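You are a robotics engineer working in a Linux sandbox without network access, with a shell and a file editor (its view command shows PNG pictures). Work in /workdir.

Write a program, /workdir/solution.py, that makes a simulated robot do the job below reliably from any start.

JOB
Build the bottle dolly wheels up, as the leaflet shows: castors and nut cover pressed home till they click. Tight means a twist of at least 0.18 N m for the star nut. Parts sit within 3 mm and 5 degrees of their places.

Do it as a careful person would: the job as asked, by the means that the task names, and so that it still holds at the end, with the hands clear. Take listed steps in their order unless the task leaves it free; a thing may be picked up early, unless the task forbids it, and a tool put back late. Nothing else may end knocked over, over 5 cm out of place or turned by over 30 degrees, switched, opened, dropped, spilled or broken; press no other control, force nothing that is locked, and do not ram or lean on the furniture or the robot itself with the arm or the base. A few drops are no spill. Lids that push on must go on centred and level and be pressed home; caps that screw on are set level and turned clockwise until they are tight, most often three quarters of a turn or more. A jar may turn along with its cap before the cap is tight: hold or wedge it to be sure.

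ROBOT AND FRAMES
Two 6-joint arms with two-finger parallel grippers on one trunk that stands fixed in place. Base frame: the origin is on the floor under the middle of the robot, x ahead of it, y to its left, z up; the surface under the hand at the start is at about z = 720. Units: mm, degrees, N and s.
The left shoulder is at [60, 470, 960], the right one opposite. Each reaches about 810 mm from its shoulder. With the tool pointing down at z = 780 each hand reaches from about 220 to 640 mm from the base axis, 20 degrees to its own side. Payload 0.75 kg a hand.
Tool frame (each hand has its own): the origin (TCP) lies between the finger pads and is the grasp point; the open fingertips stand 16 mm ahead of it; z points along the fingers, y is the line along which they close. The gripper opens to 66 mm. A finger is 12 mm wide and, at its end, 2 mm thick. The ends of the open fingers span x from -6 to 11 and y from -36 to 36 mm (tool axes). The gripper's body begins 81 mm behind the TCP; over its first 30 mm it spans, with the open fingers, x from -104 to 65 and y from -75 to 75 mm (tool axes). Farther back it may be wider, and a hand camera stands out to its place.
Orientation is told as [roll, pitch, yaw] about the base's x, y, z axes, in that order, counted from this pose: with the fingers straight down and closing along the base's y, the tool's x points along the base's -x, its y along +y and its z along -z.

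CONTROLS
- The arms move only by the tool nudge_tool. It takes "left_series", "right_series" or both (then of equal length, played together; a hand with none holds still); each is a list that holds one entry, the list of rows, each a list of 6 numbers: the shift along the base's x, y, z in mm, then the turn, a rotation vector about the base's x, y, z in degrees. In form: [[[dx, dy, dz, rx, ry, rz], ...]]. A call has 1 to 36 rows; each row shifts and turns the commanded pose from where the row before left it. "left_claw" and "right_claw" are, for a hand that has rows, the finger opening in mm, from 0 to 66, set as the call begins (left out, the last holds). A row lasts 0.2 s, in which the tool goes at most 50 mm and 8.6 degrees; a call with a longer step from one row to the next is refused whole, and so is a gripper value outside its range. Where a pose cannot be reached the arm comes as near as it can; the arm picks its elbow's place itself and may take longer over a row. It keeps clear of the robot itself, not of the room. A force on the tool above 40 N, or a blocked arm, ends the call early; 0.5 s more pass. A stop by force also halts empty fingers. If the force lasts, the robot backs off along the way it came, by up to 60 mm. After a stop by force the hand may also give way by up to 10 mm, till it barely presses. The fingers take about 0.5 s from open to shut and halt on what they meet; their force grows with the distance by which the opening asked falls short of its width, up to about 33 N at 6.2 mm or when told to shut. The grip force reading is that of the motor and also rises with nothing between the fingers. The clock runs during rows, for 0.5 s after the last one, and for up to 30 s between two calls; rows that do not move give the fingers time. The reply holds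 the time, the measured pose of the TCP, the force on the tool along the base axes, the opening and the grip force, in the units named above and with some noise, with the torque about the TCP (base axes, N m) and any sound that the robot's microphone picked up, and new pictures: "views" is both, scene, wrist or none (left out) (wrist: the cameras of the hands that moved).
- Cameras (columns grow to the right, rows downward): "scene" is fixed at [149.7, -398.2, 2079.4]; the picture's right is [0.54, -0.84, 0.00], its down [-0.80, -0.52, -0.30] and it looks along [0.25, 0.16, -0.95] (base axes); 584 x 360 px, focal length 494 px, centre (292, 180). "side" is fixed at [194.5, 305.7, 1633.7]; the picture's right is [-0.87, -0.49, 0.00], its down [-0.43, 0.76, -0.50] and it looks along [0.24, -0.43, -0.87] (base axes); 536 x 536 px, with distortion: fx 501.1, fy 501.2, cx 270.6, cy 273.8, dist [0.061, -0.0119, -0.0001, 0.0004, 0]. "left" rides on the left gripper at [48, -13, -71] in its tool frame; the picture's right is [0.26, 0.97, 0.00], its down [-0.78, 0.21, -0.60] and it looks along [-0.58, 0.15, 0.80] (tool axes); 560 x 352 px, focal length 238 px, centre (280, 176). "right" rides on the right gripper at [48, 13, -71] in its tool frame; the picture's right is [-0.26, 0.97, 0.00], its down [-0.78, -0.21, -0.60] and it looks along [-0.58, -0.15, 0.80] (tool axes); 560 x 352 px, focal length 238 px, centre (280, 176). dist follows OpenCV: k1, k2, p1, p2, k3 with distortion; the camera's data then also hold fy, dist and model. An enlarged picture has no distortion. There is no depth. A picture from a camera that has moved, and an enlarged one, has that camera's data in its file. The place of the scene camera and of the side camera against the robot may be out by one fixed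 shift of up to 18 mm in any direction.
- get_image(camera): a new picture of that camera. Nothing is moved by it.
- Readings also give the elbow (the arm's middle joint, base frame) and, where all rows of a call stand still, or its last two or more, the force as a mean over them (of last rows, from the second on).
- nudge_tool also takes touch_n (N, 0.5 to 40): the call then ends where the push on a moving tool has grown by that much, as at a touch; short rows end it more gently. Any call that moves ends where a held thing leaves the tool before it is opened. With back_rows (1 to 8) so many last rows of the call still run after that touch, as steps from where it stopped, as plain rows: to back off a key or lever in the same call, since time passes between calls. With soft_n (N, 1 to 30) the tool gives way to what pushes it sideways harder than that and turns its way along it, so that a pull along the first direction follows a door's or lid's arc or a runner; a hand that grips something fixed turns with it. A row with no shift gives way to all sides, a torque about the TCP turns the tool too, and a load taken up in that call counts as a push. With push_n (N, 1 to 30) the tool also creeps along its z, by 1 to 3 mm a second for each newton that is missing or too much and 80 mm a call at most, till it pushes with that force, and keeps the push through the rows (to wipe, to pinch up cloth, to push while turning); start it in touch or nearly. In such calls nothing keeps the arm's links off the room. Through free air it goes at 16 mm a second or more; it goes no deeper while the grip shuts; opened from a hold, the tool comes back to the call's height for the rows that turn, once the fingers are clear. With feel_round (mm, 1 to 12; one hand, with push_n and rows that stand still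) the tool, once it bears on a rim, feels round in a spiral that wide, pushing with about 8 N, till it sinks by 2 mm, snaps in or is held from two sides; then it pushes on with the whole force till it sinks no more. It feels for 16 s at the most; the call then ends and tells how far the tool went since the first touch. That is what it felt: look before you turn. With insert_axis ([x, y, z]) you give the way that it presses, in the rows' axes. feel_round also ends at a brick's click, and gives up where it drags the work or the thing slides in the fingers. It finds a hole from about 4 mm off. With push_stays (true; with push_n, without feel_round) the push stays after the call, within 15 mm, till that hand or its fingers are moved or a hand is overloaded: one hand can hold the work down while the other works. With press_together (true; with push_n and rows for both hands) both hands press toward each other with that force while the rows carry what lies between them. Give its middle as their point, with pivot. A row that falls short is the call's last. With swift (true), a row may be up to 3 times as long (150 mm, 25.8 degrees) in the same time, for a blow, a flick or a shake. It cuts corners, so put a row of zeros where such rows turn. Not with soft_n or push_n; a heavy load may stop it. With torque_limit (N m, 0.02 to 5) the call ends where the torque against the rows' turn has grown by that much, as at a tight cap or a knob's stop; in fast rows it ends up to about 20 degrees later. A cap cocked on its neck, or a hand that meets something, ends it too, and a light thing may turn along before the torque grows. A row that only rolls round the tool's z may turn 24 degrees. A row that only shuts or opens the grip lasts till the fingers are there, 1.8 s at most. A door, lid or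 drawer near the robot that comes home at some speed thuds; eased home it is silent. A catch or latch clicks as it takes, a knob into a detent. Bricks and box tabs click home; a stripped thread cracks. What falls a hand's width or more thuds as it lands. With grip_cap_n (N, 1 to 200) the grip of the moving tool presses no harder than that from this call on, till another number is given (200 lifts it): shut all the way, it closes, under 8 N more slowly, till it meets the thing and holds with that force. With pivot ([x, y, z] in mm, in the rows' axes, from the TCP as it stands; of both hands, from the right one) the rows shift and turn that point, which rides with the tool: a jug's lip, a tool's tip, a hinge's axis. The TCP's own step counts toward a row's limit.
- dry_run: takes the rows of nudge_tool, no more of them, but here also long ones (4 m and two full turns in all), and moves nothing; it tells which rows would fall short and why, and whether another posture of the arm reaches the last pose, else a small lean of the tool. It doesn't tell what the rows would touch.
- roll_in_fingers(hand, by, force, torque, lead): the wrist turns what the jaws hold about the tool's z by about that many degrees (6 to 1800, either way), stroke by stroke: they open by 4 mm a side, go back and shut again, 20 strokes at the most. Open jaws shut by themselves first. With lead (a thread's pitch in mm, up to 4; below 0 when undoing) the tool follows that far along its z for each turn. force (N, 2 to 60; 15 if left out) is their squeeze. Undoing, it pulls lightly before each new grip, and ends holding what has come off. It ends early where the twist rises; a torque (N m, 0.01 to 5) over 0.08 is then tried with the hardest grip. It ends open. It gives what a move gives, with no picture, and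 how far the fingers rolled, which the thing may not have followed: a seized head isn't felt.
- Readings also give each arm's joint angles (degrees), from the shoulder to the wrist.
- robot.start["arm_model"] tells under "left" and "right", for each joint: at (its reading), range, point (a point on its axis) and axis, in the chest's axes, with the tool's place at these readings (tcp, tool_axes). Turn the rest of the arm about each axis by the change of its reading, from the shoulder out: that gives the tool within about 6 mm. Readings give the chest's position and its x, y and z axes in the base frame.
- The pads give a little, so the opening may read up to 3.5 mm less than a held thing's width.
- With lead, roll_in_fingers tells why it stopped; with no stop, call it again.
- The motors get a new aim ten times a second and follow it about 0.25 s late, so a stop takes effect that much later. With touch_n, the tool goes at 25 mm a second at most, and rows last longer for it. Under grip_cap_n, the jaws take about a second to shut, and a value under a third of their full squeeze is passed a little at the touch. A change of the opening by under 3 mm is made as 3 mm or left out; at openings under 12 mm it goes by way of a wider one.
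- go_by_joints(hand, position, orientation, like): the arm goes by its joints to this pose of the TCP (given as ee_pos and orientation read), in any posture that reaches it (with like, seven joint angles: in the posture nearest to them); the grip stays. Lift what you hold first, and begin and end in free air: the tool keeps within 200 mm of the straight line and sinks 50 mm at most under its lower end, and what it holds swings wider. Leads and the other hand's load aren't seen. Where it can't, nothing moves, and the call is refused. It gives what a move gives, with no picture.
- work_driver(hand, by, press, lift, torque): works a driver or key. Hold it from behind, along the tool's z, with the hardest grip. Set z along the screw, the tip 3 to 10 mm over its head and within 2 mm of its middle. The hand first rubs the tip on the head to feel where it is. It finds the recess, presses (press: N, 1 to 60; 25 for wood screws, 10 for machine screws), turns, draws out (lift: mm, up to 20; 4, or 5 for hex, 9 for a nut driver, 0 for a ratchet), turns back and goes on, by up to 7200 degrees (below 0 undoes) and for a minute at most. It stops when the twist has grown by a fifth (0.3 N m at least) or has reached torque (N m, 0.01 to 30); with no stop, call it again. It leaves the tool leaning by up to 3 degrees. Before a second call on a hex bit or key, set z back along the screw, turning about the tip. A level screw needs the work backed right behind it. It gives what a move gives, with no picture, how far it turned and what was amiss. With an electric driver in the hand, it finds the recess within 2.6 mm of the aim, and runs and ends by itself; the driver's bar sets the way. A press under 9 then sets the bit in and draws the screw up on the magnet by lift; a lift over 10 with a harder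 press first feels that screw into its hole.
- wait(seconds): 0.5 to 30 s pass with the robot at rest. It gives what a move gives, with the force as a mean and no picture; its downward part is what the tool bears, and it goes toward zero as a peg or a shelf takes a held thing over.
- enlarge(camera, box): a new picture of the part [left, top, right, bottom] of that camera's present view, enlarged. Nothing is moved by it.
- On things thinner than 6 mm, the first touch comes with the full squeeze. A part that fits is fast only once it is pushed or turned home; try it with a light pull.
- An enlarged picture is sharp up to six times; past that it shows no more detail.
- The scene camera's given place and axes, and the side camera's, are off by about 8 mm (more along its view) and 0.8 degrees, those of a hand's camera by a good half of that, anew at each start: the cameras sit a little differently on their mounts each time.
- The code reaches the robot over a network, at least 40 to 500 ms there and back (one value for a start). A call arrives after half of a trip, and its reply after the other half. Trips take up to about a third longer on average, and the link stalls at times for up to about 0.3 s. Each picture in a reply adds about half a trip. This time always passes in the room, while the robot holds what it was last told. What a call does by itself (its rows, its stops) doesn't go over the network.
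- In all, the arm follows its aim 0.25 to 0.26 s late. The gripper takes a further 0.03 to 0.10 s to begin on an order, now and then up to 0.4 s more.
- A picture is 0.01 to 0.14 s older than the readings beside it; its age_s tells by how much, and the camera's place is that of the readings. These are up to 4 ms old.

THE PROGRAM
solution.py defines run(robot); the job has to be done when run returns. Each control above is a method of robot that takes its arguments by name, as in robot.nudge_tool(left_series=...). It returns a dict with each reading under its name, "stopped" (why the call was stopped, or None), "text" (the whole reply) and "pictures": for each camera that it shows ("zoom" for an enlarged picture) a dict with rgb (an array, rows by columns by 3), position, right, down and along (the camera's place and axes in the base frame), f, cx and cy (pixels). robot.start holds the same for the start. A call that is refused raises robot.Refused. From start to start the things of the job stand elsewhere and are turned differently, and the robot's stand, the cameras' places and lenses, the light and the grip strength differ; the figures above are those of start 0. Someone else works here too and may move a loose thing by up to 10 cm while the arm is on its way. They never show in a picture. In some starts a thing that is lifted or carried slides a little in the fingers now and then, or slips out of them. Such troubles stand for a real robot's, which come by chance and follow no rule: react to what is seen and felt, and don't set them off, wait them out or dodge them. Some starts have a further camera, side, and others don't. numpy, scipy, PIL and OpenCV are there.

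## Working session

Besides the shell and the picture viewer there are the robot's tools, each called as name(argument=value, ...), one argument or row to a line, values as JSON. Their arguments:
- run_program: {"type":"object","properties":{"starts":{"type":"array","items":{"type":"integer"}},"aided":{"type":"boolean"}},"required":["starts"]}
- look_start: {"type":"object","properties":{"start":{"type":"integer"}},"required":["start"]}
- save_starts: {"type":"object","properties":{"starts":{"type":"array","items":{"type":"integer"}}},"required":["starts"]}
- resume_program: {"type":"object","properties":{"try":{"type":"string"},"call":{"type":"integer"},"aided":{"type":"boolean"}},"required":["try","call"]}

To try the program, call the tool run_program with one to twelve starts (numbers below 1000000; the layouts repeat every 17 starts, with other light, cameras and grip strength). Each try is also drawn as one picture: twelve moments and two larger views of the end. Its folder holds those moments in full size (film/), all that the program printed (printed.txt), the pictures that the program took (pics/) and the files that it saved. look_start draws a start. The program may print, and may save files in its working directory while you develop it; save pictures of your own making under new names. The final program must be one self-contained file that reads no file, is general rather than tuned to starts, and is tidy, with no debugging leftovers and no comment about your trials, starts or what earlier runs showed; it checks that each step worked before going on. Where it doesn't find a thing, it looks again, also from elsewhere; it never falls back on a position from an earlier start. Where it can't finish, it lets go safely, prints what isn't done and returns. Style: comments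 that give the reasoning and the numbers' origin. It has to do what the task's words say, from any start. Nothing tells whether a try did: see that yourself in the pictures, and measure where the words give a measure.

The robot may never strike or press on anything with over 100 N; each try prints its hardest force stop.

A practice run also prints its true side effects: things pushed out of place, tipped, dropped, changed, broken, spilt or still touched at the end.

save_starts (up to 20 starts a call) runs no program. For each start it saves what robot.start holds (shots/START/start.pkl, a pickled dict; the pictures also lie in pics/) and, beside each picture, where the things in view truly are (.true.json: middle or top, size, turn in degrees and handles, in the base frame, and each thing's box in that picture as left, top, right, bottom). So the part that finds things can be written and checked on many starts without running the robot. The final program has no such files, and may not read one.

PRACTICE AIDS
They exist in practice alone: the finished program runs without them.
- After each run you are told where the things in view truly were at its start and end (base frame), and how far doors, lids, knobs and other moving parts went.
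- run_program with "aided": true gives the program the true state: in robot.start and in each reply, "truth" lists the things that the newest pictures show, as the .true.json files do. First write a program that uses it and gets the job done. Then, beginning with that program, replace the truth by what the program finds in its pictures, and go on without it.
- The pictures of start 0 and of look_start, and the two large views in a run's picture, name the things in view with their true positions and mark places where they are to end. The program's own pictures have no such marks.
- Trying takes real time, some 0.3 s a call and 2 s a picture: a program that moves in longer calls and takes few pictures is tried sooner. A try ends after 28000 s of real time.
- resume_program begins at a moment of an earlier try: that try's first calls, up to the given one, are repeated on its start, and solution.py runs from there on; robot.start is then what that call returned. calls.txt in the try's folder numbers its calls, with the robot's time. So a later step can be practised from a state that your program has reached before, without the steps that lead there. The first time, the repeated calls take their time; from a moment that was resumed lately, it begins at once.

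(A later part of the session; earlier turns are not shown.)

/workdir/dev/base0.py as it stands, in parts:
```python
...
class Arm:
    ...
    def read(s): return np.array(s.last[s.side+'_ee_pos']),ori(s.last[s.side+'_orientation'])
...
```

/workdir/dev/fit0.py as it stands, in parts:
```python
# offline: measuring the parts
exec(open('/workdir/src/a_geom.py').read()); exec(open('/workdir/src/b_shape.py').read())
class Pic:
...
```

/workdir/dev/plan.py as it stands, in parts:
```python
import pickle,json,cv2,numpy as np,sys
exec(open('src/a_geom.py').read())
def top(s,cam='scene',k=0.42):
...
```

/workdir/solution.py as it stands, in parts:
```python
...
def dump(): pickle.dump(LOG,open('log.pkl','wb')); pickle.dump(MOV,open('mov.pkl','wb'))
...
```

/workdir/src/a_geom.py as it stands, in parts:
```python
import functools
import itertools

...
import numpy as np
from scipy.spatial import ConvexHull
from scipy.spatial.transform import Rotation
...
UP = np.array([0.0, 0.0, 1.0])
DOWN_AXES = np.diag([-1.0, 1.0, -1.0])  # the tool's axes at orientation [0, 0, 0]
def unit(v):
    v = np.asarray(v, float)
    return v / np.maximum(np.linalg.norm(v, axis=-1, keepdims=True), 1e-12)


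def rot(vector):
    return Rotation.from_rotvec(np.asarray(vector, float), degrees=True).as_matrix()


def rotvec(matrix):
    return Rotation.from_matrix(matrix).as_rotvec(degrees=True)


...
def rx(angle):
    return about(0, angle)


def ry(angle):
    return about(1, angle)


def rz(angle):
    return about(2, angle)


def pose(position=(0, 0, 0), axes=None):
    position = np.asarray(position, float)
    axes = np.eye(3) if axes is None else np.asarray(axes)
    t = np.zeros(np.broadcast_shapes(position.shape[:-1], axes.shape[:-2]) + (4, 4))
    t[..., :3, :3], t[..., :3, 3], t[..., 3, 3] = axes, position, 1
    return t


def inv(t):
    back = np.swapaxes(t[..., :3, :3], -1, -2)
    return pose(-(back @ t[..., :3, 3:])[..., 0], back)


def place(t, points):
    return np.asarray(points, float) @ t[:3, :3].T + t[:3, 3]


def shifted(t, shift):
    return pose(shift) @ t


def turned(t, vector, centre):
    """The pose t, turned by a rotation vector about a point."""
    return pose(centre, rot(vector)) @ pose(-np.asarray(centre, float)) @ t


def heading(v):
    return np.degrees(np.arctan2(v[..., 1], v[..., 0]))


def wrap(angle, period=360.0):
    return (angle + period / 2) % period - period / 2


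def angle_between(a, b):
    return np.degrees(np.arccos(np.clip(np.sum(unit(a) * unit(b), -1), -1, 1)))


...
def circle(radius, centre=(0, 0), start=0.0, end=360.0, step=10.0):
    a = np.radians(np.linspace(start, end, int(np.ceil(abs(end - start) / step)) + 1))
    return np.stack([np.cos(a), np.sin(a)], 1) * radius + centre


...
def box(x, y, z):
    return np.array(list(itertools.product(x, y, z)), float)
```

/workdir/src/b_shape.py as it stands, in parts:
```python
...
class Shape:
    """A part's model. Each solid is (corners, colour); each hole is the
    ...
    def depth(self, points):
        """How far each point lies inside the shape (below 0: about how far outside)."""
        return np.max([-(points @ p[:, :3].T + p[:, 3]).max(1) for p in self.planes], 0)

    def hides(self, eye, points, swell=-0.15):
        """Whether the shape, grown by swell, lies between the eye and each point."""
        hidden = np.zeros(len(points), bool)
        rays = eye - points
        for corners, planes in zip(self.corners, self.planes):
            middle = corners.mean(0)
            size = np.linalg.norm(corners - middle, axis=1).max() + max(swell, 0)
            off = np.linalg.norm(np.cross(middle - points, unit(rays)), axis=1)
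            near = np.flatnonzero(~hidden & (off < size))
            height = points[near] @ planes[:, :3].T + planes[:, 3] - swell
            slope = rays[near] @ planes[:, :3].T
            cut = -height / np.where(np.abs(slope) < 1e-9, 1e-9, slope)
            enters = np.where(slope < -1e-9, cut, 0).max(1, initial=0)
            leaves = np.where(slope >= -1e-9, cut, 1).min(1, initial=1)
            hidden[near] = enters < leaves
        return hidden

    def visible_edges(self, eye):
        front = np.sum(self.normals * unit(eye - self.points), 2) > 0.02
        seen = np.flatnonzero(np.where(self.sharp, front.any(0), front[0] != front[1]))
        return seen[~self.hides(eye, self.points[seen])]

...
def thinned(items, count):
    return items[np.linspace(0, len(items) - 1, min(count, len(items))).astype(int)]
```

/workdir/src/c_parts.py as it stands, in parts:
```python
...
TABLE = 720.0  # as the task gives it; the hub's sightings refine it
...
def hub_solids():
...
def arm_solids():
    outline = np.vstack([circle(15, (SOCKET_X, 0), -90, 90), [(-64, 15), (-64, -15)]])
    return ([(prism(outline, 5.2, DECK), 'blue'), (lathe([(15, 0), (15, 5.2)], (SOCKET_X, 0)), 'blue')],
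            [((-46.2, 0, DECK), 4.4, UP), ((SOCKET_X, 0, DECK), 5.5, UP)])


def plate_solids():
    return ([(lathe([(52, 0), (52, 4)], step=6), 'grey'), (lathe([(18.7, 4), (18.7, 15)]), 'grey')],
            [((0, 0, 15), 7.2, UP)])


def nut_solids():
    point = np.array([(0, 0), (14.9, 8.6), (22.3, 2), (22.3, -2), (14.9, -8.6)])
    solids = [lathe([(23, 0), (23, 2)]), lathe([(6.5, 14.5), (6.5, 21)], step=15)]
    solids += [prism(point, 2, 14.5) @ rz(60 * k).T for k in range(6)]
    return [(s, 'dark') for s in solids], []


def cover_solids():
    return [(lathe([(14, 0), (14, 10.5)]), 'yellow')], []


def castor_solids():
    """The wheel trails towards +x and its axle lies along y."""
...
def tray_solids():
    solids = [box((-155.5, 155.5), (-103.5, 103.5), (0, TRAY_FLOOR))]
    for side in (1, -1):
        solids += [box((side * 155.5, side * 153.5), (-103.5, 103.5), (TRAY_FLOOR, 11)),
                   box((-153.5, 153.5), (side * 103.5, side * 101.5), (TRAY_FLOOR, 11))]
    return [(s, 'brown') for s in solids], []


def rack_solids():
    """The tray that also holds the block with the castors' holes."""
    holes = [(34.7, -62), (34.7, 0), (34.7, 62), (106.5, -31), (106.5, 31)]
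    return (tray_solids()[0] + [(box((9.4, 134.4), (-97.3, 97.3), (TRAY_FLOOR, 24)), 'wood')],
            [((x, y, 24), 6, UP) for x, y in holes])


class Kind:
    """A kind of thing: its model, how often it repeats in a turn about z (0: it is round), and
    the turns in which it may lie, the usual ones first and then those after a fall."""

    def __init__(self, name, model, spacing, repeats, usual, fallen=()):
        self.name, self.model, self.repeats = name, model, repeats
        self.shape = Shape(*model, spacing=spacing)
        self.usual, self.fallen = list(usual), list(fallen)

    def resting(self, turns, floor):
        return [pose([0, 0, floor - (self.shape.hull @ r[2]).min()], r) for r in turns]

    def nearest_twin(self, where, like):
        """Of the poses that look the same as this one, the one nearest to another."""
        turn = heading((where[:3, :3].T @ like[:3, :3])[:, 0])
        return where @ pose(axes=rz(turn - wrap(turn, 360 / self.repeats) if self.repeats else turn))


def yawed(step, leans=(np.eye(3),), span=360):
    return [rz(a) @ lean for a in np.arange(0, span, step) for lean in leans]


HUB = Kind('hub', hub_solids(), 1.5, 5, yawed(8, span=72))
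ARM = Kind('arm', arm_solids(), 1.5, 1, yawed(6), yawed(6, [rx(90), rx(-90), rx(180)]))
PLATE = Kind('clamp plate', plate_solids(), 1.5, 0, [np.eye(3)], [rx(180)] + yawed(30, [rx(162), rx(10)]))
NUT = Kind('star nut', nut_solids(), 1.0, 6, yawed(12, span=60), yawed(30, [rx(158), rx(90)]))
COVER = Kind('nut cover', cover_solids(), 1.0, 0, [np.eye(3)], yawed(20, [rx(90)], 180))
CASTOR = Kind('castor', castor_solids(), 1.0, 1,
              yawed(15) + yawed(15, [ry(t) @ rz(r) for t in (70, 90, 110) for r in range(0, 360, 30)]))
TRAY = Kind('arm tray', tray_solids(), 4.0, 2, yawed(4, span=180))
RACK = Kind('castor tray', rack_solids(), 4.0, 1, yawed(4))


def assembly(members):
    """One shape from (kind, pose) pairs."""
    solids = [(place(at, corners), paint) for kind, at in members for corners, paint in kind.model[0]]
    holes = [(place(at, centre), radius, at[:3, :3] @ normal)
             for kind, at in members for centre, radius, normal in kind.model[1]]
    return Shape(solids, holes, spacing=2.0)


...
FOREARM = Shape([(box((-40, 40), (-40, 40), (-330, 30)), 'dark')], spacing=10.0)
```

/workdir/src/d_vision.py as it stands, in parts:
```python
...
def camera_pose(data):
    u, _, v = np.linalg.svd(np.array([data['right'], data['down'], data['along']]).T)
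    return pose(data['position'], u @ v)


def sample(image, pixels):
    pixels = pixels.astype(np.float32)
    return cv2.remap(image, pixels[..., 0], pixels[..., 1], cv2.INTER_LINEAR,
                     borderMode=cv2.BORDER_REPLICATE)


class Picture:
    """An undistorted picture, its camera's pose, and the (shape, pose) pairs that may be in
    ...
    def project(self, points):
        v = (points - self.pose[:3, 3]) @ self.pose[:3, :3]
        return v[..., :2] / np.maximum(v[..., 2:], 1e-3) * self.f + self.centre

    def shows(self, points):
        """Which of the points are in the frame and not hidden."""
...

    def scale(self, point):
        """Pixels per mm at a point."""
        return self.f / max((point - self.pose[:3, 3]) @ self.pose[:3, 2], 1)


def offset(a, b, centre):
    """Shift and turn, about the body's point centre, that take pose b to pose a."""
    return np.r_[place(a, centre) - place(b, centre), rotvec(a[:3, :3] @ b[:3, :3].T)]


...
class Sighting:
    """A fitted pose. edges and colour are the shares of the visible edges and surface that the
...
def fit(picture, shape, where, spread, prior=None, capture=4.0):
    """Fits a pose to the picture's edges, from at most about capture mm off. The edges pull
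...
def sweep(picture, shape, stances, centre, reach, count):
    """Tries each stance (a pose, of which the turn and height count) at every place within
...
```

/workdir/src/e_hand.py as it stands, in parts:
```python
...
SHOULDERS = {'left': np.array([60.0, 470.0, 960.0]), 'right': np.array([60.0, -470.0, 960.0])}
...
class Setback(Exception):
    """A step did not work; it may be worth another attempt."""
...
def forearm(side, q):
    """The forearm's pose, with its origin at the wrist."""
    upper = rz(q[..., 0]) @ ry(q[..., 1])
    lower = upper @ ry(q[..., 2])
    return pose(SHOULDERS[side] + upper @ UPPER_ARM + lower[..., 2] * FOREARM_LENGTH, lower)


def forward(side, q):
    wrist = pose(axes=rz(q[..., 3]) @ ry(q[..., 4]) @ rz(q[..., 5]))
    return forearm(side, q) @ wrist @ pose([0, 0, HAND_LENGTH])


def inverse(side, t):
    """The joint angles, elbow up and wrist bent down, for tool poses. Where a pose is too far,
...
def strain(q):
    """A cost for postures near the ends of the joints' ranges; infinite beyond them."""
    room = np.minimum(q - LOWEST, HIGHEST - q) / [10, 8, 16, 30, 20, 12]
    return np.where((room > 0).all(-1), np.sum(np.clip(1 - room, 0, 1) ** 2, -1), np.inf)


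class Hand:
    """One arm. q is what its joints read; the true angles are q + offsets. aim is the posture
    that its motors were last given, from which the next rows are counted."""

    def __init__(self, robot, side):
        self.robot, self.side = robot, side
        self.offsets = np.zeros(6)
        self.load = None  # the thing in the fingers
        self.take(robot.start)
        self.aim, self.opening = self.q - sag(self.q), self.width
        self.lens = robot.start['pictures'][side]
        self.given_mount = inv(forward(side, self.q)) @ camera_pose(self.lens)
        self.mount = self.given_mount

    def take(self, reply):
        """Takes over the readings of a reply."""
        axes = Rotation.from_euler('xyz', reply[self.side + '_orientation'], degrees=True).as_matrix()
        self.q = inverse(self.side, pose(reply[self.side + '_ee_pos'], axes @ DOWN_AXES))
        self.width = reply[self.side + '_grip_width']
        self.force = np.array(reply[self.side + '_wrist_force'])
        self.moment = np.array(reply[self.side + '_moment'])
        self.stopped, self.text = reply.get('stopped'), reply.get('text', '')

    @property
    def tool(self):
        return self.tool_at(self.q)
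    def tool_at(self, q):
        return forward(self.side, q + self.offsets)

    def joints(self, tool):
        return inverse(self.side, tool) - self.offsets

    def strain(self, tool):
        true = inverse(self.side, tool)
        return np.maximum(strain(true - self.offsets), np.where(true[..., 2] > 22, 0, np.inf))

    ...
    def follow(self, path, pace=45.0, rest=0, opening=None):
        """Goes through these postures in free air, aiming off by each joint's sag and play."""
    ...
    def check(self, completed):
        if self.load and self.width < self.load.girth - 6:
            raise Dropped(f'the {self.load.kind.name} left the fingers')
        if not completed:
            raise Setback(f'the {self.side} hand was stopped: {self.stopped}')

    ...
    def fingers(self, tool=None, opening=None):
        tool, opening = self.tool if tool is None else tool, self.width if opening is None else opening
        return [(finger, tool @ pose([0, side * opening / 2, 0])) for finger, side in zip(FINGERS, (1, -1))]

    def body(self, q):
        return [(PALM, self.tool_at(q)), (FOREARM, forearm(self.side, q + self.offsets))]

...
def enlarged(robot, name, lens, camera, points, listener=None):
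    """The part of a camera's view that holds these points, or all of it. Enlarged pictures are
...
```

```bash
cd /workdir; python3 - <<'E'
exec(open('dev/v0.py').read())
res=[]
for s in range(37):
  for name,p in pickle.load(open(f'shots/{s}/start.pkl','rb'))['pictures'].items():
    if name!='scene': continue
    pic=Picture(p,camera_pose(p)); xs=np.arange(80,300,1.);ys=np.arange(-380,380,5.)
    P=np.stack([*np.meshgrid(xs,ys,indexing='ij'),np.full((len(xs),len(ys)),833.)],-1)
    v=np.median(sample(pic.log,pic.project(P)).mean(2),1); g=v[4:]-v[:-4]
    res.append((s,p['position'][0],xs[2+g.argmax()],g.max()))
res=np.array(res); print(res[np.argsort(res[:,1])].round(1).tolist())
E
```

```text
[[18.0, -163.2, 188.0, 0.5], [29.0, -3.1, 184.0, 0.5], [35.0, 26.4, 176.0, 0.5], [8.0, 123.8, 186.0, 0.4], [27.0, 139.4, 255.0, 0.5], [33.0, 143.3, 297.0, 0.5], [0.0, 149.7, 288.0, 0.4], [25.0, 165.4, 188.0, 0.4], [32.0, 172.7, 263.0, 0.5], [36.0, 217.1, 166.0, 0.6], [15.0, 221.1, 255.0, 0.4], [3.0, 233.5, 186.0, 0.5], [11.0, 261.0, 190.0, 0.2], [9.0, 276.2, 297.0, 0.3], [34.0, 292.1, 189.0, 0.4], [30.0, 294.7, 198.0, 0.5], [17.0, 297.0, 188.0, 0.4], [21.0, 297.5, 219.0, 0.6], [16.0, 356.9, 202.0, 0.5], [1.0, 364.3, 202.0, 0.4], [5.0, 393.6, 228.0, 0.4], [22.0, 439.5, 198.0, 0.4], [24.0, 446.9, 273.0, 0.3], [2.0, 456.0, 195.0, 0.5], [20.0, 463.1, 201.0, 0.2], [13.0, 475.3, 182.0, 0.3], [6.0, 503.1, 202.0, 0.6], [19.0, 515.1, 203.0, 0.4], [12.0, 536.0, 195.0, 0.4], [28.0, 539.1, 215.0, 0.6], [7.0, 562.5, 222.0, 0.5], [10.0, 567.6, 200.0, 0.5], [31.0, 572.5, 209.0, 0.5], [14.0, 622.1, 295.0, 0.4], [4.0, 640.7, 238.0, 0.6], [23.0, 650.6, 215.0, 0.4], [26.0, 659.2, 260.0, 0.4]]
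```

```bash
cd /workdir
cat dev/t1.py dev/t5.py; tail -5 runs/010_start0/calls.txt | cut -c1-300; python3 - <<'E'
import pickle
st=pickle.load(open('/workdir/shots/0/start.pkl','rb')); print(st.keys()); print({k:(v if k!='rgb' else v.shape) for k,v in st['pictures']['scene'].items()})
E
```

```text
exec(open('/workdir/dev/v0.py').read())
t=time.time(); C=mk_castor(); print(time.time()-t,len(C.points),len(C.skin),C.centre,C.radius)
def rest(shape,R,z): return pose([0,0,z-(shape.hull@R.T)[:,2].min()],R)
lying=[rest(C,rz(y)@ry(t)@rz(r),721) for y in range(0,360,15) for t in (70,90,110) for r in range(0,360,30)]
up=[rest(C,rz(y),726) for y in range(0,360,15)]
obs=[];ims=[]
for s in (2,4,13):
    L=pickle.load(open(f'/workdir/runs/006_start{s}/log.pkl','rb'))
    for tag,o in L[68:]:
        c=o['castor']
        if c['tilt']<45 and s!=2: continue
        pic=Picture(o['pic'],camera_pose(o['pic'])); t=time.time()
        F=sweep(pic,C,lying if c['tilt']>45 else up,c['centre'],30,1); t1=time.time()-t
        R=[fit(pic,C,T,(20,20,20,15,15,15),capture=3) for _,T in F[:8]]; k=int(np.argmax([r.score for r in R])); b=R[k]
        print(s,c['tilt'],'%.1f %.1f'%(t1,time.time()-t-t1),'sw %.2f'%F[k][0],k,'%.2f %.2f'%(b.edges,b.colour))
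        obs.append([pic,b.pose,b.edges]); ims.append(draw(pic,C,b.pose))
pickle.dump([(dict(rgb=p.rgb,f=p.f,cx=p.centre[0]+.5,cy=p.centre[1]+.5),p.pose,T,e) for p,T,e in obs],open('/workdir/dev/castorobs.pkl','wb'))
sheet(ims,7,sc=0.45)
exec(open('/workdir/dev/v0.py').read())
from scipy.optimize import least_squares
import os
if not os.path.exists('dev/hubobs2.pkl'):
  out={}
  for s in (2,4,13):
    L=pickle.load(open(f'runs/006_start{s}/log.pkl','rb')); obs=[]
    for tag,o in L[:68]:
        cam=camera_pose(o['pic']); read=inverse(o['side'],cam@inv(o['mount'])); tool=forward(o['side'],read)
        pic=Picture(o['pic'],cam,[(f,tool@pose([0,sd*33,0])) for f,sd in zip(FINGERS,(1,-1))]); t=time.time()
        F=sum([sweep(pic,HUB.shape,HUB.resting(HUB.usual,720+dz),o['pt'],45,1)[:2] for dz in(-28,-14,0,14,28)],[]); F.sort(key=lambda f:-f[0]); t1=time.time()-t
        r=max([fit(pic,HUB.shape,T,(30,30,30,8,8,8),capture=6) for _,T in F[:3]],key=lambda r:r.score)
        print(s,o['side'],'%.1f %.1f  %.2f %.2f %.2f seen %.2f'%(t1,time.time()-t-t1,F[0][0],r.edges,r.colour,r.seen),np.sqrt(np.diag(np.linalg.inv(r.information))),r.pose[:3,3]) if len(obs)%8==0 or r.edges<0.6 else 0
        obs.append(dict(side=o['side'],read=read,M=inv(cam)@r.pose,info=r.information,mount=o['mount'],e=r.edges,pt=o['pt']))
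    out[s]=obs
  pickle.dump(out,open('dev/hubobs2.pkl','wb')); print(repr(o['pic']['right'].tolist()))
13 16.1 s get_image
14 19.5 s go_by_joints
15 21.0 s nudge_tool
16 21.3 s enlarge
17 21.7 s get_image
dict_keys(['stopped', 'text', 't', 'left_ee_pos', 'left_orientation', 'left_wrist_force', 'left_moment', 'left_grip_width', 'left_gripper_force', 'left_joint angles', 'left_elbow', 'right_ee_pos', 'right_orientation', 'right_wrist_force', 'right_moment', 'right_grip_width', 'right_gripper_force', 'right_joint angles', 'right_elbow', 'chest position', 'chest axes', 'pictures', 'arm_model'])
{'position': array([ 149.7, -398.2, 2079.4]), 'right': array([ 0.5429, -0.8398,  0.    ]), 'down': array([-0.8008, -0.5178, -0.301 ]), 'along': array([ 0.2528,  0.1634, -0.9536]), 'f': 494.5, 'cx': 292.0, 'cy': 180.0, 'age_s': 0.1, 'rgb': (360, 584, 3)}
```

```bash
cd /workdir; python3 - <<'E'
import re
def sub(f,a,b):
    s=open(f).read(); assert s.count(a)==1,(f,a,s.count(a)); open(f,'w').write(s.replace(a,b))
sub('src/a_geom.py','import functools\n','import copy\nimport functools\n')
sub('src/a_geom.py','from scipy.spatial import','from scipy.optimize import least_squares\nfrom scipy.spatial import')
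sub('src/b_shape.py','''    def hides(self''','''    def distance(self, points, limit):
        """About how far outside the nearest of the points is, if that is less than limit."""
        points = points[np.linalg.norm(points - self.centre, axis=1) < self.radius + max(limit, 0)]
        for corners, planes in zip(self.corners, self.planes) if len(points) else ():
            near = points[np.maximum(corners.min(0) - points, points - corners.max(0)).max(1) < limit]
            limit = (near @ planes[:, :3].T + planes[:, 3]).max(1).min(initial=limit)
        return limit

    def hides(self''')
sub('src/d_vision.py','''    def scale(self, point):''','''    def behind(self, blockers):
        """The same picture, knowing of more things in the way."""
        picture = copy.copy(self)
        picture.colours, picture.blockers = self.colours, self.blockers + list(blockers)
        return picture

    def scale(self, point):''')
sub('src/e_hand.py','''        self.offsets = np.zeros(6)
        self.load = None  # the thing in the fingers
''','''        self.offsets, self.base = np.zeros(6), np.zeros(3)
        # The thing in the fingers, its pose in the tool's frame, and its width between them.
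        self.load, self.hold, self.girth = None, None, 0.0
''')
sub('src/e_hand.py','''the true angles are q + offsets. aim is the posture
    that its motors were last given, from which the next rows are counted."""''','''the true angles are q + offsets, and base is a
    shift that makes it agree with the other arm. aim is the posture that its motors were last
    given, from which the next rows are counted."""''')
sub('src/e_hand.py','''reply.get('text', '')
''','''reply.get('text', '')
        if self.load:
            self.load.pose = self.tool @ self.hold
''')
sub('src/e_hand.py','return forward(self.side, q + self.offsets)','return shifted(forward(self.side, q + self.offsets), self.base)')
sub('src/e_hand.py','return inverse(self.side, tool) - self.offsets','return inverse(self.side, shifted(tool, -self.base)) - self.offsets')
sub('src/e_hand.py','''        true = inverse(self.side, tool)
        return np.maximum(strain(true - self.offsets), np.where(true[..., 2] > 22, 0, np.inf))''','''        q = self.joints(tool)
        return np.where(q[..., 2] + self.offsets[2] > 22, strain(q), np.inf)''')
sub('src/e_hand.py','self.load.girth','self.girth')
sub('src/e_hand.py','(FOREARM, forearm(self.side, q + self.offsets))]','(FOREARM, shifted(forearm(self.side, q + self.offsets), self.base))]')
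s=open('src/c_parts.py').read()
i=s.index('class Kind:'); j=s.index('def assembly')
s=s[:i]+'''class Kind:
    """A kind of thing: its model, how often it repeats in a turn about z (0: it is round), and
    its stances, as (turns, height of what it stands on) in groups from the usual to the rare."""

    def __init__(self, name, model, spacing, repeats, stances):
        self.name, self.model, self.repeats = name, model, repeats
        self.shape = Shape(*model, spacing=spacing)
        self.stances = [[pose([0, 0, TABLE + floor - (self.shape.hull @ r[2]).min()], r) for r in turns]
                        for turns, floor in stances]

    def nearest_twin(self, where, like):
        """Of the poses that look the same as this one, the one nearest to another."""
        turn = heading((where[:3, :3].T @ like[:3, :3])[:, 0])
        return where @ pose(axes=rz(turn - wrap(turn, 360 / self.repeats) if self.repeats else turn))


def yawed(step, leans=(np.eye(3),), span=360):
    return [rz(a) @ lean for a in np.arange(0, span, step) for lean in leans]


LEVEL = [np.eye(3)]
LYING = yawed(15, [ry(tilt) @ rz(roll) for tilt in (70, 90, 110) for roll in range(0, 360, 30)])
HUB = Kind('hub', hub_solids(), 1.5, 5, [(yawed(8, span=72), 0)])
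# A loose arm slopes by 3 degrees, since its round end stands on the socket's boss.
ARM = Kind('arm', arm_solids(), 1.5, 1,
           [(yawed(6, [ry(-2.6)]), 3), (yawed(6, [rx(90), rx(-90), rx(180)]), 2), (yawed(6), 18)])
PLATE = Kind('clamp plate', plate_solids(), 1.5, 0, [(LEVEL, 3), (LEVEL, 24), (yawed(30, [rx(12)]), 2)])
NUT = Kind('star nut', nut_solids(), 1.0, 6,
           [(yawed(12, span=60), 3), (yawed(12, span=60), 28), (yawed(30, [rx(158), rx(90)]), 2)])
COVER = Kind('nut cover', cover_solids(), 1.0, 0, [(LEVEL, 3), (LEVEL, 28), (yawed(20, [rx(90)], 180), 2)])
CASTOR = Kind('castor', castor_solids(), 1.0, 1, [(yawed(15), 6), (LYING, 2), (LYING, 24)])
TRAY = Kind('arm tray', tray_solids(), 4.0, 2, [(yawed(4, span=180), 0)])
RACK = Kind('castor tray', rack_solids(), 4.0, 1, [(yawed(4), 0)])


'''+s[j:]
s+='''# The deck that the arms stand on reaches out over the table's edge.
ROBOT_DECK = Shape([(box((-260, 188), (-610, 610), (780, 836)), 'dark')], spacing=60.0)
# The leaflet is an A3 card that leans back by 27 degrees; this wall, leaning by 20, stands for it.
WALL = Shape([(box((0, 200), (-330, 330), (-100, 330)) @ ry(20).T, 'white')], spacing=60.0)
'''
open('src/c_parts.py','w').write(s)
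E
cat > src/f_bench.py <<'E'


# ---------------------------------------------------------------------------------------------
# The bench: what is known to be where, and moving the hands among it.
# ---------------------------------------------------------------------------------------------

PARKED = {'left': np.array([40.0, -25, 115, 0, 80, 0]), 'right': np.array([-40.0, -25, 115, 0, 80, 0])}
ROOM = 20.0  # kept free in travel, where the hand lags and cuts corners


class Thing:
    def __init__(self, kind, where):
        self.kind, self.shape, self.pose = kind, kind.shape, where

    @property
    def centre(self):
        return place(self.pose, self.shape.centre)

    @property
    def tilt(self):
        return angle_between(self.pose[:3, 2], UP)

    def surround(self, reach):
        """Points that span the thing and this much round it."""
        corners = box((-reach, reach), (-reach, reach), (0,))
        return (place(self.pose, self.shape.hull)[:, None] + corners).reshape(-1, 3)


def travel_time(a, b):
    """Roughly, in seconds: the wrist turns by 42 degrees a second, the big joints by 25."""
    return np.max(np.abs(a - b) / [25, 25, 30, 42, 42, 42], -1)


class Bench:
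    def __init__(self, robot):
        self.robot = robot
        self.left, self.right = Hand(robot, 'left'), Hand(robot, 'right')
        self.things = []
        self.wall = None
        # Until the parts are known, the hands keep above the tallest: a castor in its block.
        self.floor = TABLE + 78

    def other(self, hand):
        return self.left if hand is self.right else self.right

    def all(self, kind):
        return [thing for thing in self.things if thing.kind is kind]

    def obstacles(self, hand, ignore=()):
        other = self.other(hand)
        fixed = [(ROBOT_DECK, pose())] + ([] if self.wall is None else [(WALL, self.wall)])
        return ([(t.shape, t.pose) for t in self.things if t is not hand.load and t not in ignore]
                + fixed + other.fingers() + other.body(other.q))

    def gap(self, parts, obstacles, limit=ROOM):
        """The least distance of these (shape, pose) pairs from the table and the obstacles."""
        points = np.vstack([place(where, shape.skin) for shape, where in parts])
        limit = min(limit, points[:, 2].min() - self.floor)
        for shape, where in obstacles:
            if any(np.linalg.norm(place(at, part.centre) - place(where, shape.centre))
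                   < part.radius + shape.radius + limit for part, at in parts):
                limit = shape.distance(place(inv(where), points), limit)
        return limit

    def room(self, hand, q, opening=None, ignore=(), loaded=True):
        tool = hand.tool_at(q)
        parts = hand.fingers(tool, opening) + hand.body(q)
        if loaded and hand.load:
            parts.append((hand.load.shape, tool @ hand.hold))
        return self.gap(parts, self.obstacles(hand, ignore))

    def passes(self, hand, stops, opening):
        """Whether the way through these postures has full room, except near its tight ends."""
        path = np.vstack([np.linspace(a, b, int(travel_time(a, b) * 10) + 2)[1:] for a, b in zip(stops, stops[1:])])
        tips = hand.tool_at(path)[:, :3, 3]
        needed = np.full(len(path), ROOM - 0.1)
        for end in (stops[0], stops[-1]):
            away = np.linalg.norm(tips - hand.tool_at(end)[:3, 3], axis=1)
            needed = np.minimum(needed, self.room(hand, end, opening) - 2 + 0.2 * away)
        return all(self.room(hand, q, opening) >= least for q, least in zip(path, needed))

    def detours(self, hand, goal):
        def raised(q, height):
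            tool = hand.tool_at(q)
            inward = unit((SHOULDERS[hand.side] - tool[:3, 3]) * [1, 1, 0])
            ways = [shifted(tool, height * (UP + share * inward)) for share in (0, 0.3, 0.7)]
            return [hand.joints(way) for way in ways if np.isfinite(hand.strain(way))][:1]

        yield []
        for height in (30, 70, 130, 200):
            up, down = raised(hand.q, height), raised(goal, height)
            yield from (up, down, up + down)
        yield raised(hand.q, 100) + [PARKED[hand.side]] + raised(goal, 100)

    def go(self, hand, goal, rest=0, opening=None):
        """Takes a hand to a posture by the shortest way that is free."""
        widest = max(hand.width, opening or 0)
        for stops in self.detours(hand, goal):
            if self.passes(hand, [hand.q, *stops, goal], widest):
                return hand.follow([*stops, goal], rest=rest, opening=opening)
        raise Setback(f'the {hand.side} hand has no free way')

    def park(self, *hands):
        for hand in hands:
            if travel_time(hand.q, PARKED[hand.side]) > 0.2:
                self.go(hand, PARKED[hand.side])
E
cat > src/g_look.py <<'E'


# ---------------------------------------------------------------------------------------------
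# Looking for things: first with the scene camera, then closely with a hand's.
# ---------------------------------------------------------------------------------------------

# The tool's turns that are tried for a look. What lies ahead on the tool's axis shows between the
# fingertips.
VIEW_AXES = np.array([rz(yaw) @ ry(lean) @ rx(roll) @ DOWN_AXES for yaw in range(-180, 180, 15)
                      for lean in range(-48, 37, 12) for roll in range(-30, 31, 15)])
LOOSE = (10, 10, 6, 10, 10, 15)  # the doubt about a thing that may lie anyhow
STANDING = (10, 10, 3, 1, 1, 15)  # and about one that stands flat
INVENTORY = {RACK: 1, TRAY: 1, ARM: 5, PLATE: 1, NUT: 1, COVER: 1, CASTOR: 5}
# Where the trays and their parts may be, as (x, y, reach) squares that a hand can look at.
LEFT_FIELD = [(x, y, 140) for y in (240, 0) for x in (330, 600)]
RIGHT_FIELD = [(x, y, 140) for y in (-260, -530) for x in (330, 600)]


def convincing(sighting):
    """Right fits bear out over 60 % of the edges, wrong ones about 40 %."""
    return sighting.edges > 0.55 and sighting.colour > 0.5 and sighting.seen > 0.3


class Lookout(Bench):
    def __init__(self, robot):
        super().__init__(robot)
        self.scene = camera_pose(robot.start['pictures']['scene'])

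    def overhead(self, points):
        """A picture from the scene camera, enlarged about these points."""
        data = enlarged(self.robot, 'scene', self.robot.start['pictures']['scene'], self.scene, points)
        hands = [part for hand in (self.left, self.right) for part in hand.body(hand.q) + hand.fingers()]
        return Picture(data, self.scene, hands + [(ROBOT_DECK, pose())])

    def in_the_way(self, picture, centre, radius, subject=None):
        """The known things that may hide some of a ball from the camera."""
        ray = unit(picture.pose[:3, 3] - centre)
        return [(t.shape, t.pose) for t in self.things if t is not subject
                and np.linalg.norm(np.cross(t.centre - centre, ray)) < t.shape.radius + radius]

    def vacant(self, shape, where, subject=None):
        """Whether a shape could be there, without being in a known thing."""
        core = place(where, thinned(shape.skin, 200))
        return all(np.mean(t.shape.depth(place(inv(t.pose), core)) > -3) < 0.4
                   for t in self.things if t is not subject and t.kind not in (TRAY, RACK)
                   and np.linalg.norm(t.centre - place(where, shape.centre)) < t.shape.radius + 10)

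    def examine(self, picture, shape, guesses, spread, subject=None, capture=4.0):
        """The best fit from some guessed poses."""
        best = Sighting(pose())
        for where in guesses:
            view = picture.behind(self.in_the_way(picture, place(where, shape.centre), shape.radius, subject))
            sighting = fit(view, shape, where, spread, capture=capture)
            if sighting.score > best.score and sighting.seen > 0.3 and self.vacant(shape, sighting.pose, subject):
                best = sighting
        return best

    def identify(self, picture, thing, reach, stances):
        """Searches round a thing's place for it, in all these stances."""
        guesses = [where for _, where in sweep(picture, thing.shape, stances, thing.centre, reach, 3)[:60]]
        guesses = itertools.islice((g for g in guesses if self.vacant(thing.shape, g, thing)), 8)
        level = all(s[2, 2] > 0.99 for s in stances) and thing.kind is not CASTOR
        return self.examine(picture, thing.shape, guesses, STANDING if level else LOOSE, thing)

    def spot(self, eye, kind, stances, square, wanted):
        """Up to so many new things of a kind in a square (x, y, reach), in pictures from an eye."""
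        centre, reach = np.array([*square[:2], TABLE + 20]), square[2]
        around = reach + kind.shape.radius
        picture = eye(centre + box((-around, around), (-around, around), (0,)))
        found, tried = [], []
        for score, where in sweep(picture, kind.shape, stances, centre, reach, wanted + 2):
            thing = Thing(kind, where)
            if score < 0.3 or len(found) == wanted or len(tried) == wanted + 3:
                break
            if any(np.linalg.norm(thing.centre - t) < kind.shape.radius / 2 for t in tried):
                continue
            if self.vacant(kind.shape, where):
                tried.append(thing.centre)
                sighting = self.identify(eye(thing.surround(25)), thing, 12, stances)
                if convincing(sighting):
                    thing.pose = sighting.pose
                    found.append(thing)
                    self.things.append(thing)
        return found

    def viewpoints(self, hand, point, back):
        """Postures for a look at a point from about back mm ahead of the fingers, the best first:
        steep, unstrained, near at hand, and with nothing in the line of sight."""
        backs = np.repeat([back, 1.5 * back, 2.2 * back], len(VIEW_AXES))
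        axes = np.tile(VIEW_AXES, (3, 1, 1))
        tools = pose(point - backs[:, None] * axes[:, :, 2], axes)
        postures, eyes = hand.joints(tools), (tools @ hand.mount)[:, :3, 3]
        costs = (hand.strain(tools) + (angle_between(eyes - point, UP) / 25) ** 2
                 + 0.4 * travel_time(postures, hand.q) + 3 * (backs / back - 1))
        for k in np.argsort(costs)[:min(300, np.isfinite(costs).sum())]:
            if self.room(hand, postures[k], 66) >= ROOM:
                yield postures[k]

    def view(self, hand, point, back, unlike=None):
        """Takes a hand where it sees a point, from another side than from the posture unlike."""
        for q in self.viewpoints(hand, point, back):
            if unlike is None or angle_between(*((hand.tool_at(p) @ hand.mount)[:3, 3] - point for p in (q, unlike))) > 20:
                return self.go(hand, q, 2, None if hand.load else 66)
        raise Setback(f'the {hand.side} hand cannot get a view')
E
cat > src/h_calibrate.py <<'E'


# ---------------------------------------------------------------------------------------------
# Calibration. The joints read up to 4 degrees wrong, each by a constant amount, and the cameras
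# sit a few mm off. Both follow from looking at the hub from several postures.
# ---------------------------------------------------------------------------------------------

class Calibration:
    """Unknown are six joint offsets, the camera's shift and turn on its mount, and the hub's
    x, y, z and yaw."""

    DOUBT = np.array([2.5] * 6 + [5] * 3 + [0.5] * 3 + [200, 200, 1, 60])
    NOISE = np.repeat([0.3, 0.1], 3)  # what this model leaves unexplained in a sighting

    def __init__(self, hand, hub):
        self.hand = hand
        self.prior = np.r_[np.zeros(12), hub[:2, 3], TABLE, heading(hub[:3, 0])]
        self.guess, self.covariance = self.prior, np.diag(self.DOUBT ** 2)
        self.reads, self.seen, self.weights, self.misfit = [], [], [], 0.0

    @property
    def hub(self):
        return pose(self.guess[12:15], rz(self.guess[15]))

    def mount(self, guess):
        return self.hand.given_mount @ pose(guess[6:9], rot(guess[9:12]))

    def misses(self, guess, reads, seen):
        hubs = forward(self.hand.side, reads + guess[:6]) @ self.mount(guess) @ seen
        return np.c_[(hubs[:, :3, :3] - np.eye(3)) @ HUB.shape.centre + hubs[:, :3, 3] - guess[12:15],
                     rotvec(hubs[:, :3, :3] @ rz(-guess[15]))]

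    def add(self, picture, sighting):
        self.reads.append(picture.read)
        self.seen.append(inv(picture.pose) @ HUB.nearest_twin(sighting.pose, self.hub))
        covariance = np.linalg.inv(sighting.information) + np.diag(self.NOISE ** 2)
        self.weights.append(np.linalg.cholesky(np.linalg.inv(covariance)).T)
        reads, seen, weights = np.array(self.reads), np.array(self.seen), np.array(self.weights)
        result = least_squares(lambda guess: np.r_[(weights @ self.misses(guess, reads, seen)[..., None]).ravel(),
                                                   (guess - self.prior) / self.DOUBT], self.guess)
        self.guess, self.covariance = result.x, np.linalg.inv(result.jac.T @ result.jac)
        self.misfit = np.sqrt(np.mean(result.fun ** 2))
        self.hand.offsets, self.hand.mount = self.guess[:6].copy(), self.mount(self.guess)

    def telling_postures(self):
        """Postures that look at the hub, in the order of how much they would tell for their time."""
        axes = np.tile(VIEW_AXES, (3, 1, 1))
        backs = np.repeat([105, 150, 210], len(VIEW_AXES))
        tools = pose(place(self.hub, HUB.shape.centre) - backs[:, None] * axes[:, :, 2], axes)
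        # The first looks keep higher, as the hand may yet be 40 mm lower than it reads.
        lowest = TABLE + (150 if len(self.reads) < 3 else 118)
        tools = tools[(self.hand.strain(tools) < 0.5) & (tools[:, 2, 3] > lowest)]
        reads, seen = self.hand.joints(tools), inv(tools @ self.hand.mount) @ self.hub
        slopes = np.stack([self.misses(self.guess + 0.01 * step, reads, seen) for step in np.eye(16)], -1)
        slopes = (slopes - self.misses(self.guess, reads, seen)[..., None]) / 0.01 / (2 * self.NOISE[:, None])
        gain = np.linalg.slogdet(np.eye(6) + slopes @ self.covariance @ np.swapaxes(slopes, 1, 2))[1]
        slant = angle_between((tools @ self.hand.mount)[:, :3, 3] - self.hub[:3, 3], UP)
        cost = 0.5 * travel_time(reads, self.hand.q) + (np.maximum(slant - 25, 0) / 15) ** 2 + 2 * strain(reads)
        return reads[np.argsort(cost - gain)]


class Surveyor(Lookout):
    def spot_hub(self):
        """The hub's pose as the scene camera sees it, with the hands out of its way."""
        self.park(self.left, self.right)
        squares = [(*hub.centre[:2], 20) for hub in self.all(HUB)] + [(430, -40, 240), (430, -40, 400)]
        self.things = [thing for thing in self.things if thing.kind is not HUB]
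        for square in squares:
            for hub in self.spot(self.overhead, HUB, HUB.stances[0], square, 1):
                return hub.pose
        raise Setback('the hub is not in sight')

    def sight_hub(self, hand, calibration):
        hub, = self.all(HUB)
        hub.pose = calibration.hub
        for reach, slack in ((20, 0), (45, 28), (150, 42))[len(calibration.reads) < 3:]:
            picture = hand.picture(hub.surround(reach))
            guesses = [found for height in range(-slack, slack + 1, 14) for found in sweep(
                picture, HUB.shape, [shifted(s, height * UP) for s in HUB.stances[0]], hub.centre, reach, 1)[:2]]
            guesses = [where for _, where in sorted(guesses, key=lambda found: -found[0])[:3]]
            sighting = self.examine(picture, HUB.shape, guesses, (30, 30, 30, 8, 8, 8), hub, 6)
            if convincing(sighting):
                return calibration.add(picture, sighting)

    def calibrate(self, hand):
        """Calibrates a hand, and makes it agree with the scene camera about the hub. The first
        hand then sets the scene camera's place, and the scene camera that of the second."""
        before = self.spot_hub()
        if self.wall is None:
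            self.wall = pose([before[0, 3] + 150, -250, TABLE])
        hand.offsets, hand.base, hand.mount = np.zeros(6), np.zeros(3), hand.given_mount
        calibration, visited = Calibration(hand, before), []
        while len(calibration.reads) < 9 and len(visited) < 14 and calibration.misfit < 4:
            fresh = (q for q in calibration.telling_postures()[:400] if all(travel_time(q, v) > 0.3 for v in visited))
            goal = next((q for q in fresh if self.room(hand, q, 66) >= ROOM), None)
            if goal is None:
                break
            visited.append(goal)
            self.go(hand, goal, 3, 66)
            self.sight_hub(hand, calibration)
        after = HUB.nearest_twin(self.spot_hub(), calibration.hub)
        if np.linalg.norm(after[:2, 3] - before[:2, 3]) > 3:
            raise Setback('the hub was moved while the hand looked at it')
        if len(calibration.reads) < 6 or calibration.misfit > 2.5:
            raise Setback(f'the looks of the {hand.side} hand at the hub do not agree')
        twist = wrap(heading(after[:3, 0]) - heading(calibration.hub[:3, 0]))
        hand.offsets[0] += twist
        seen = turned(calibration.hub, twist * UP, SHOULDERS[hand.side])
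        if hand is self.right:
            self.scene = shifted(self.scene, seen[:3, 3] - after[:3, 3])
            self.all(HUB)[0].pose = seen
        else:
            hand.base = (after[:3, 3] - seen[:3, 3]) * [1, 1, 0]
E
cat > dev/hooks.py <<'E'


# ======================= dev hooks =======================
import pickle,time,os,sys
np.set_printoptions(linewidth=200,suppress=True,precision=2)
_LOG=open('dev.log','w'); _S=dict(n=0,t=0,pic=0,truth=None,keep=[])
def L(*a): print('[%d %.0f]'%(_S['n'],_S['t']),*a,file=_LOG,flush=True)
_print=print
def P(*a): _print(*a); L(*a)
class Spy:
    def __init__(s,robot): s._r=robot; s.start=robot.start; s.Refused=robot.Refused
    def __getattr__(s,name):
        f=getattr(s._r,name)
        def g(**kw):
            r=f(**kw); _S['n']+=1; _S['t']=r.get('t',_S['t']); _S['last']=r
            if name not in('enlarge','get_image'):
                side='left' if 'left_series' in kw or kw.get('hand')=='left' else 'right'
                extra={k:v for k,v in kw.items() if not k.endswith('series')}
                rows=np.array(kw.get(side+'_series',[[[0]*6]])[0])
                snd=[l for l in r.get('text','').split('\n') if 'sound' in l.lower() or 'heard' in l.lower()]
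                L('  ',name[:5],side[0],len(rows),rows.sum(0).round(1),extra or '','->',r.get(side+'_ee_pos'),'F',r.get(side+'_wrist_force'),'M',r.get(side+'_moment'),'w',r.get(side+'_grip_width'),r.get('stopped') or '',*snd)
            return r
        return g
def draw(pic,shape,T,col=(255,0,0),im=None):
    if im is None: im=pic.rgb.copy()
    i=shape.visible_edges(place(inv(T),pic.pose[:3,3])); Q=place(T,shape.points[i])
    for u,ok in zip(pic.project(Q),pic.shows(Q)):
        if abs(u).max()<5000 and ok: cv2.circle(im,tuple(np.round(u*16).astype(int)),9,col,-1,cv2.LINE_AA,4)
    return im
def shot(pic,shape,s,tag):
    os.makedirs('fits',exist_ok=True); _S['pic']+=1
    im=draw(pic,shape,s.pose); txt='%d %s e%.2f c%.2f s%.2f'%(_S['n'],tag,s.edges,s.colour,s.seen)
    cv2.putText(im,txt,(4,22),0,0.75,(0,0,0),4);cv2.putText(im,txt,(4,22),0,0.75,(255,255,0),2)
    cv2.imwrite('fits/%03d_%s.jpg'%(_S['pic'],tag.replace(' ','_')),im[...,::-1])
    L('fit#%d'%_S['pic'],tag,'e%.2f c%.2f s%.2f'%(s.edges,s.colour,s.seen),place(s.pose,shape.centre).round(1),'yaw %.1f tilt %.1f'%(heading(s.pose[:3,0]),angle_between(s.pose[:3,2],UP)),'px/mm %.1f'%pic.scale(place(s.pose,shape.centre)))
KINDS={k.name:k for k in list(globals().values()) if isinstance(k,Kind)}
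def _name(shape): return next((k.name.split()[-1] for k in KINDS.values() if k.shape is shape),'dolly')
_ex=Lookout.examine
def _examine(self,picture,shape,*a,**k):
    s=_ex(self,picture,shape,*a,**k); shot(picture,shape,s,_name(shape)); return s
Lookout.examine=_examine
class _Pk(pickle.Pickler):
    def persistent_id(s,o):
        if isinstance(o,Spy): return 'robot'
        if isinstance(o,Kind): return 'K'+o.name
        if isinstance(o,Shape): return next(('S'+k.name for k in KINDS.values() if k.shape is o),None)
        if isinstance(o,type) and o.__name__ in globals() and globals()[o.__name__] is o and o.__module__==Spy.__module__: return 'C'+o.__name__
def checkpoint(job,tag):
    with open('ck_%d.pkl'%_S['n'],'wb') as f: _Pk(f).dump((job,{k:_S[k] for k in('n','t','pic')}))
    L('CHECKPOINT',tag,_S['n'])
def restore(robot,path):
    class U(pickle.Unpickler):
        def persistent_load(s,i): return robot if i=='robot' else KINDS[i[1:]] if i[0]=='K' else KINDS[i[1:]].shape if i[0]=='S' else globals()[i[1:]]
    job,st=U(open(path,'rb')).load(); _S.update(st)
    for h in(job.left,job.right): h.take(robot.start)
    return job
def truth(robot):
    return robot.get_image(camera='scene').get('truth') or []
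E
cat > dev/build.py <<'E'
import sys,glob
src=''.join(open(f).read() for f in sorted(glob.glob('/workdir/src/*.py')))
for f in sys.argv[1:]: src+=open(f if '/' in f else f'/workdir/dev/{f}.py').read()
open('/workdir/solution.py','w').write(src); compile(src,'solution.py','exec'); print(src.count('\n'),'lines')
E
cat > dev/m1.py <<'E'

def run(robot):
    robot=Spy(robot); b=Surveyor(robot); t0=time.time()
    for _ in range(3):
        try: b.calibrate(b.right); break
        except Setback as e: P(e)
    P('cal',_S['t'],time.time()-t0,b.right.offsets,offset(b.right.mount,b.right.given_mount,np.zeros(3)),b.all(HUB)[0].centre)
    checkpoint(b,'cal')
    for kind,n in INVENTORY.items():
        t0=time.time()
        sq={RACK:[(430,-380,170)],TRAY:[(430,230,170)]}.get(kind) or ([(*b.all(TRAY)[0].centre[:2],140)] if kind is ARM else [(*b.all(RACK)[0].centre[:2],240 if kind is CASTOR else 140)])
        for st in kind.stances:
            for s in sq:
                if len(b.all(kind))<n: b.spot(b.overhead,kind,st,s,n-len(b.all(kind)))
        P(kind.name,len(b.all(kind)),'%.0fs'%(time.time()-t0))
E
python3 dev/build.py hooks m1; cd /tmp && time python3 -c "exec(open('/workdir/solution.py').read())"
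```

```text
1242 lines
real	0m0.759s
user	0m1.103s
sys	0m0.139s
```

run_program(
  starts=[3],
  aided=true,
)

```text
start 3: the program crashed; ended at 13 s after 6 calls; force stops 0; side effects: none; picture: runs/011_start3/film.png
truly, at the start (base frame, mm): dolly hub middle [405.0, -58.0, 745.0], turned 77.0 degrees; dolly arm middle [285.0, 234.0, 736.0], turned -86.0 degrees; dolly arm middle [341.0, 238.0, 736.0], turned -86.0 degrees; dolly arm middle [397.0, 242.0, 736.0], turned -86.0 degrees; dolly arm middle [452.0, 247.0, 736.0], turned -86.0 degrees; dolly arm middle [508.0, 251.0, 736.0], turned -86.0 degrees; clamp plate middle [309.0, -308.0, 731.0], turned -8.0 degrees; star nut middle [295.0, -405.0, 734.0], turned -90.0 degrees; nut cover middle [365.0, -405.0, 729.0], turned -90.0 degrees; castor middle [394.0, -324.0, 738.0], turned -34.0 degrees; castor middle [593.0, -304.0, 735.0], turned 114.0 degrees; castor middle [328.0, -495.0, 734.0], turned 141.0 degrees; castor middle [563.0, -226.0, 736.0], turned 137.0 degrees; castor middle [541.0, -418.0, 755.0], turned 154.0 degrees; first castor wheel middle [387.0, -347.0, 738.0], turned to 0.0 degrees (shut 0.0, open 360.0); castor tray middle [405.0, -345.0, 732.0], turned -90.0 degrees
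truly, at the end (base frame, mm): dolly hub middle [405.0, -58.0, 745.0], turned 77.0 degrees; dolly arm middle [285.0, 234.0, 736.0], turned -86.0 degrees; dolly arm middle [341.0, 238.0, 736.0], turned -86.0 degrees; dolly arm middle [397.0, 242.0, 736.0], turned -86.0 degrees; dolly arm middle [452.0, 247.0, 736.0], turned -86.0 degrees; dolly arm middle [508.0, 251.0, 736.0], turned -86.0 degrees; clamp plate middle [309.0, -308.0, 731.0], turned -8.0 degrees; star nut middle [295.0, -405.0, 734.0], turned -90.0 degrees; nut cover middle [365.0, -405.0, 729.0], turned -90.0 degrees; castor middle [394.0, -324.0, 738.0], turned -34.0 degrees; castor middle [593.0, -304.0, 735.0], turned 114.0 degrees; castor middle [328.0, -495.0, 734.0], turned 141.0 degrees; castor middle [563.0, -226.0, 736.0], turned 137.0 degrees; castor middle [541.0, -418.0, 755.0], turned 154.0 degrees; fourth castor wheel middle [573.0, -204.0, 735.0], turned to 3.1 degrees (shut 0.0, open 360.0); second castor wheel middle [585.0, -282.0, 740.0], turned to 23.4 degrees (shut 0.0, open 360.0)
truly, parts that move: first castor wheel turns from 0 (shut) to 360 (open) degrees: 0 at the start, 0 to 0 on the way, 0 at the end; third castor wheel turns from 0 (shut) to 360 (open) degrees: -4.2 at the start, -4.2 to -4.2 on the way, -4.2 at the end; fourth castor wheel turns from 0 (shut) to 360 (open) degrees: 3.1 at the start, 3.1 to 3.1 on the way, 3.1 at the end; second castor wheel turns from 0 (shut) to 360 (open) degrees: 23.4 at the start, 23.4 to 23.4 on the way, 23.4 at the end
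Traceback (most recent call last):
  File "solution.py", line 1232, in run
    try: b.calibrate(b.right); break
         ~~~~~~~~~~~^^^^^^^^^
  File "solution.py", line 1156, in calibrate
    self.sight_hub(hand, calibration)
    ~~~~~~~~~~~~~~^^^^^^^^^^^^^^^^^^^
  File "solution.py", line 1133, in sight_hub
    picture = hand.picture(hub.surround(reach))
  File "solution.py", line 825, in picture
    data = enlarged(self.robot, self.side, self.lens, self.tool @ self.mount, points, self.take)
  File "solution.py", line 845, in enlarged
    listener(reply)
    ~~~~~~~~^^^^^^^
  File "solution.py", line 703, in take
    axes = Rotation.from_euler('xyz', reply[self.side + '_orientation'], degrees=True).as_matrix()
                                      ~~~~~^^^^^^^^^^^^^^^^^^^^^^^^^^^^
KeyError: 'right_orientation'
```

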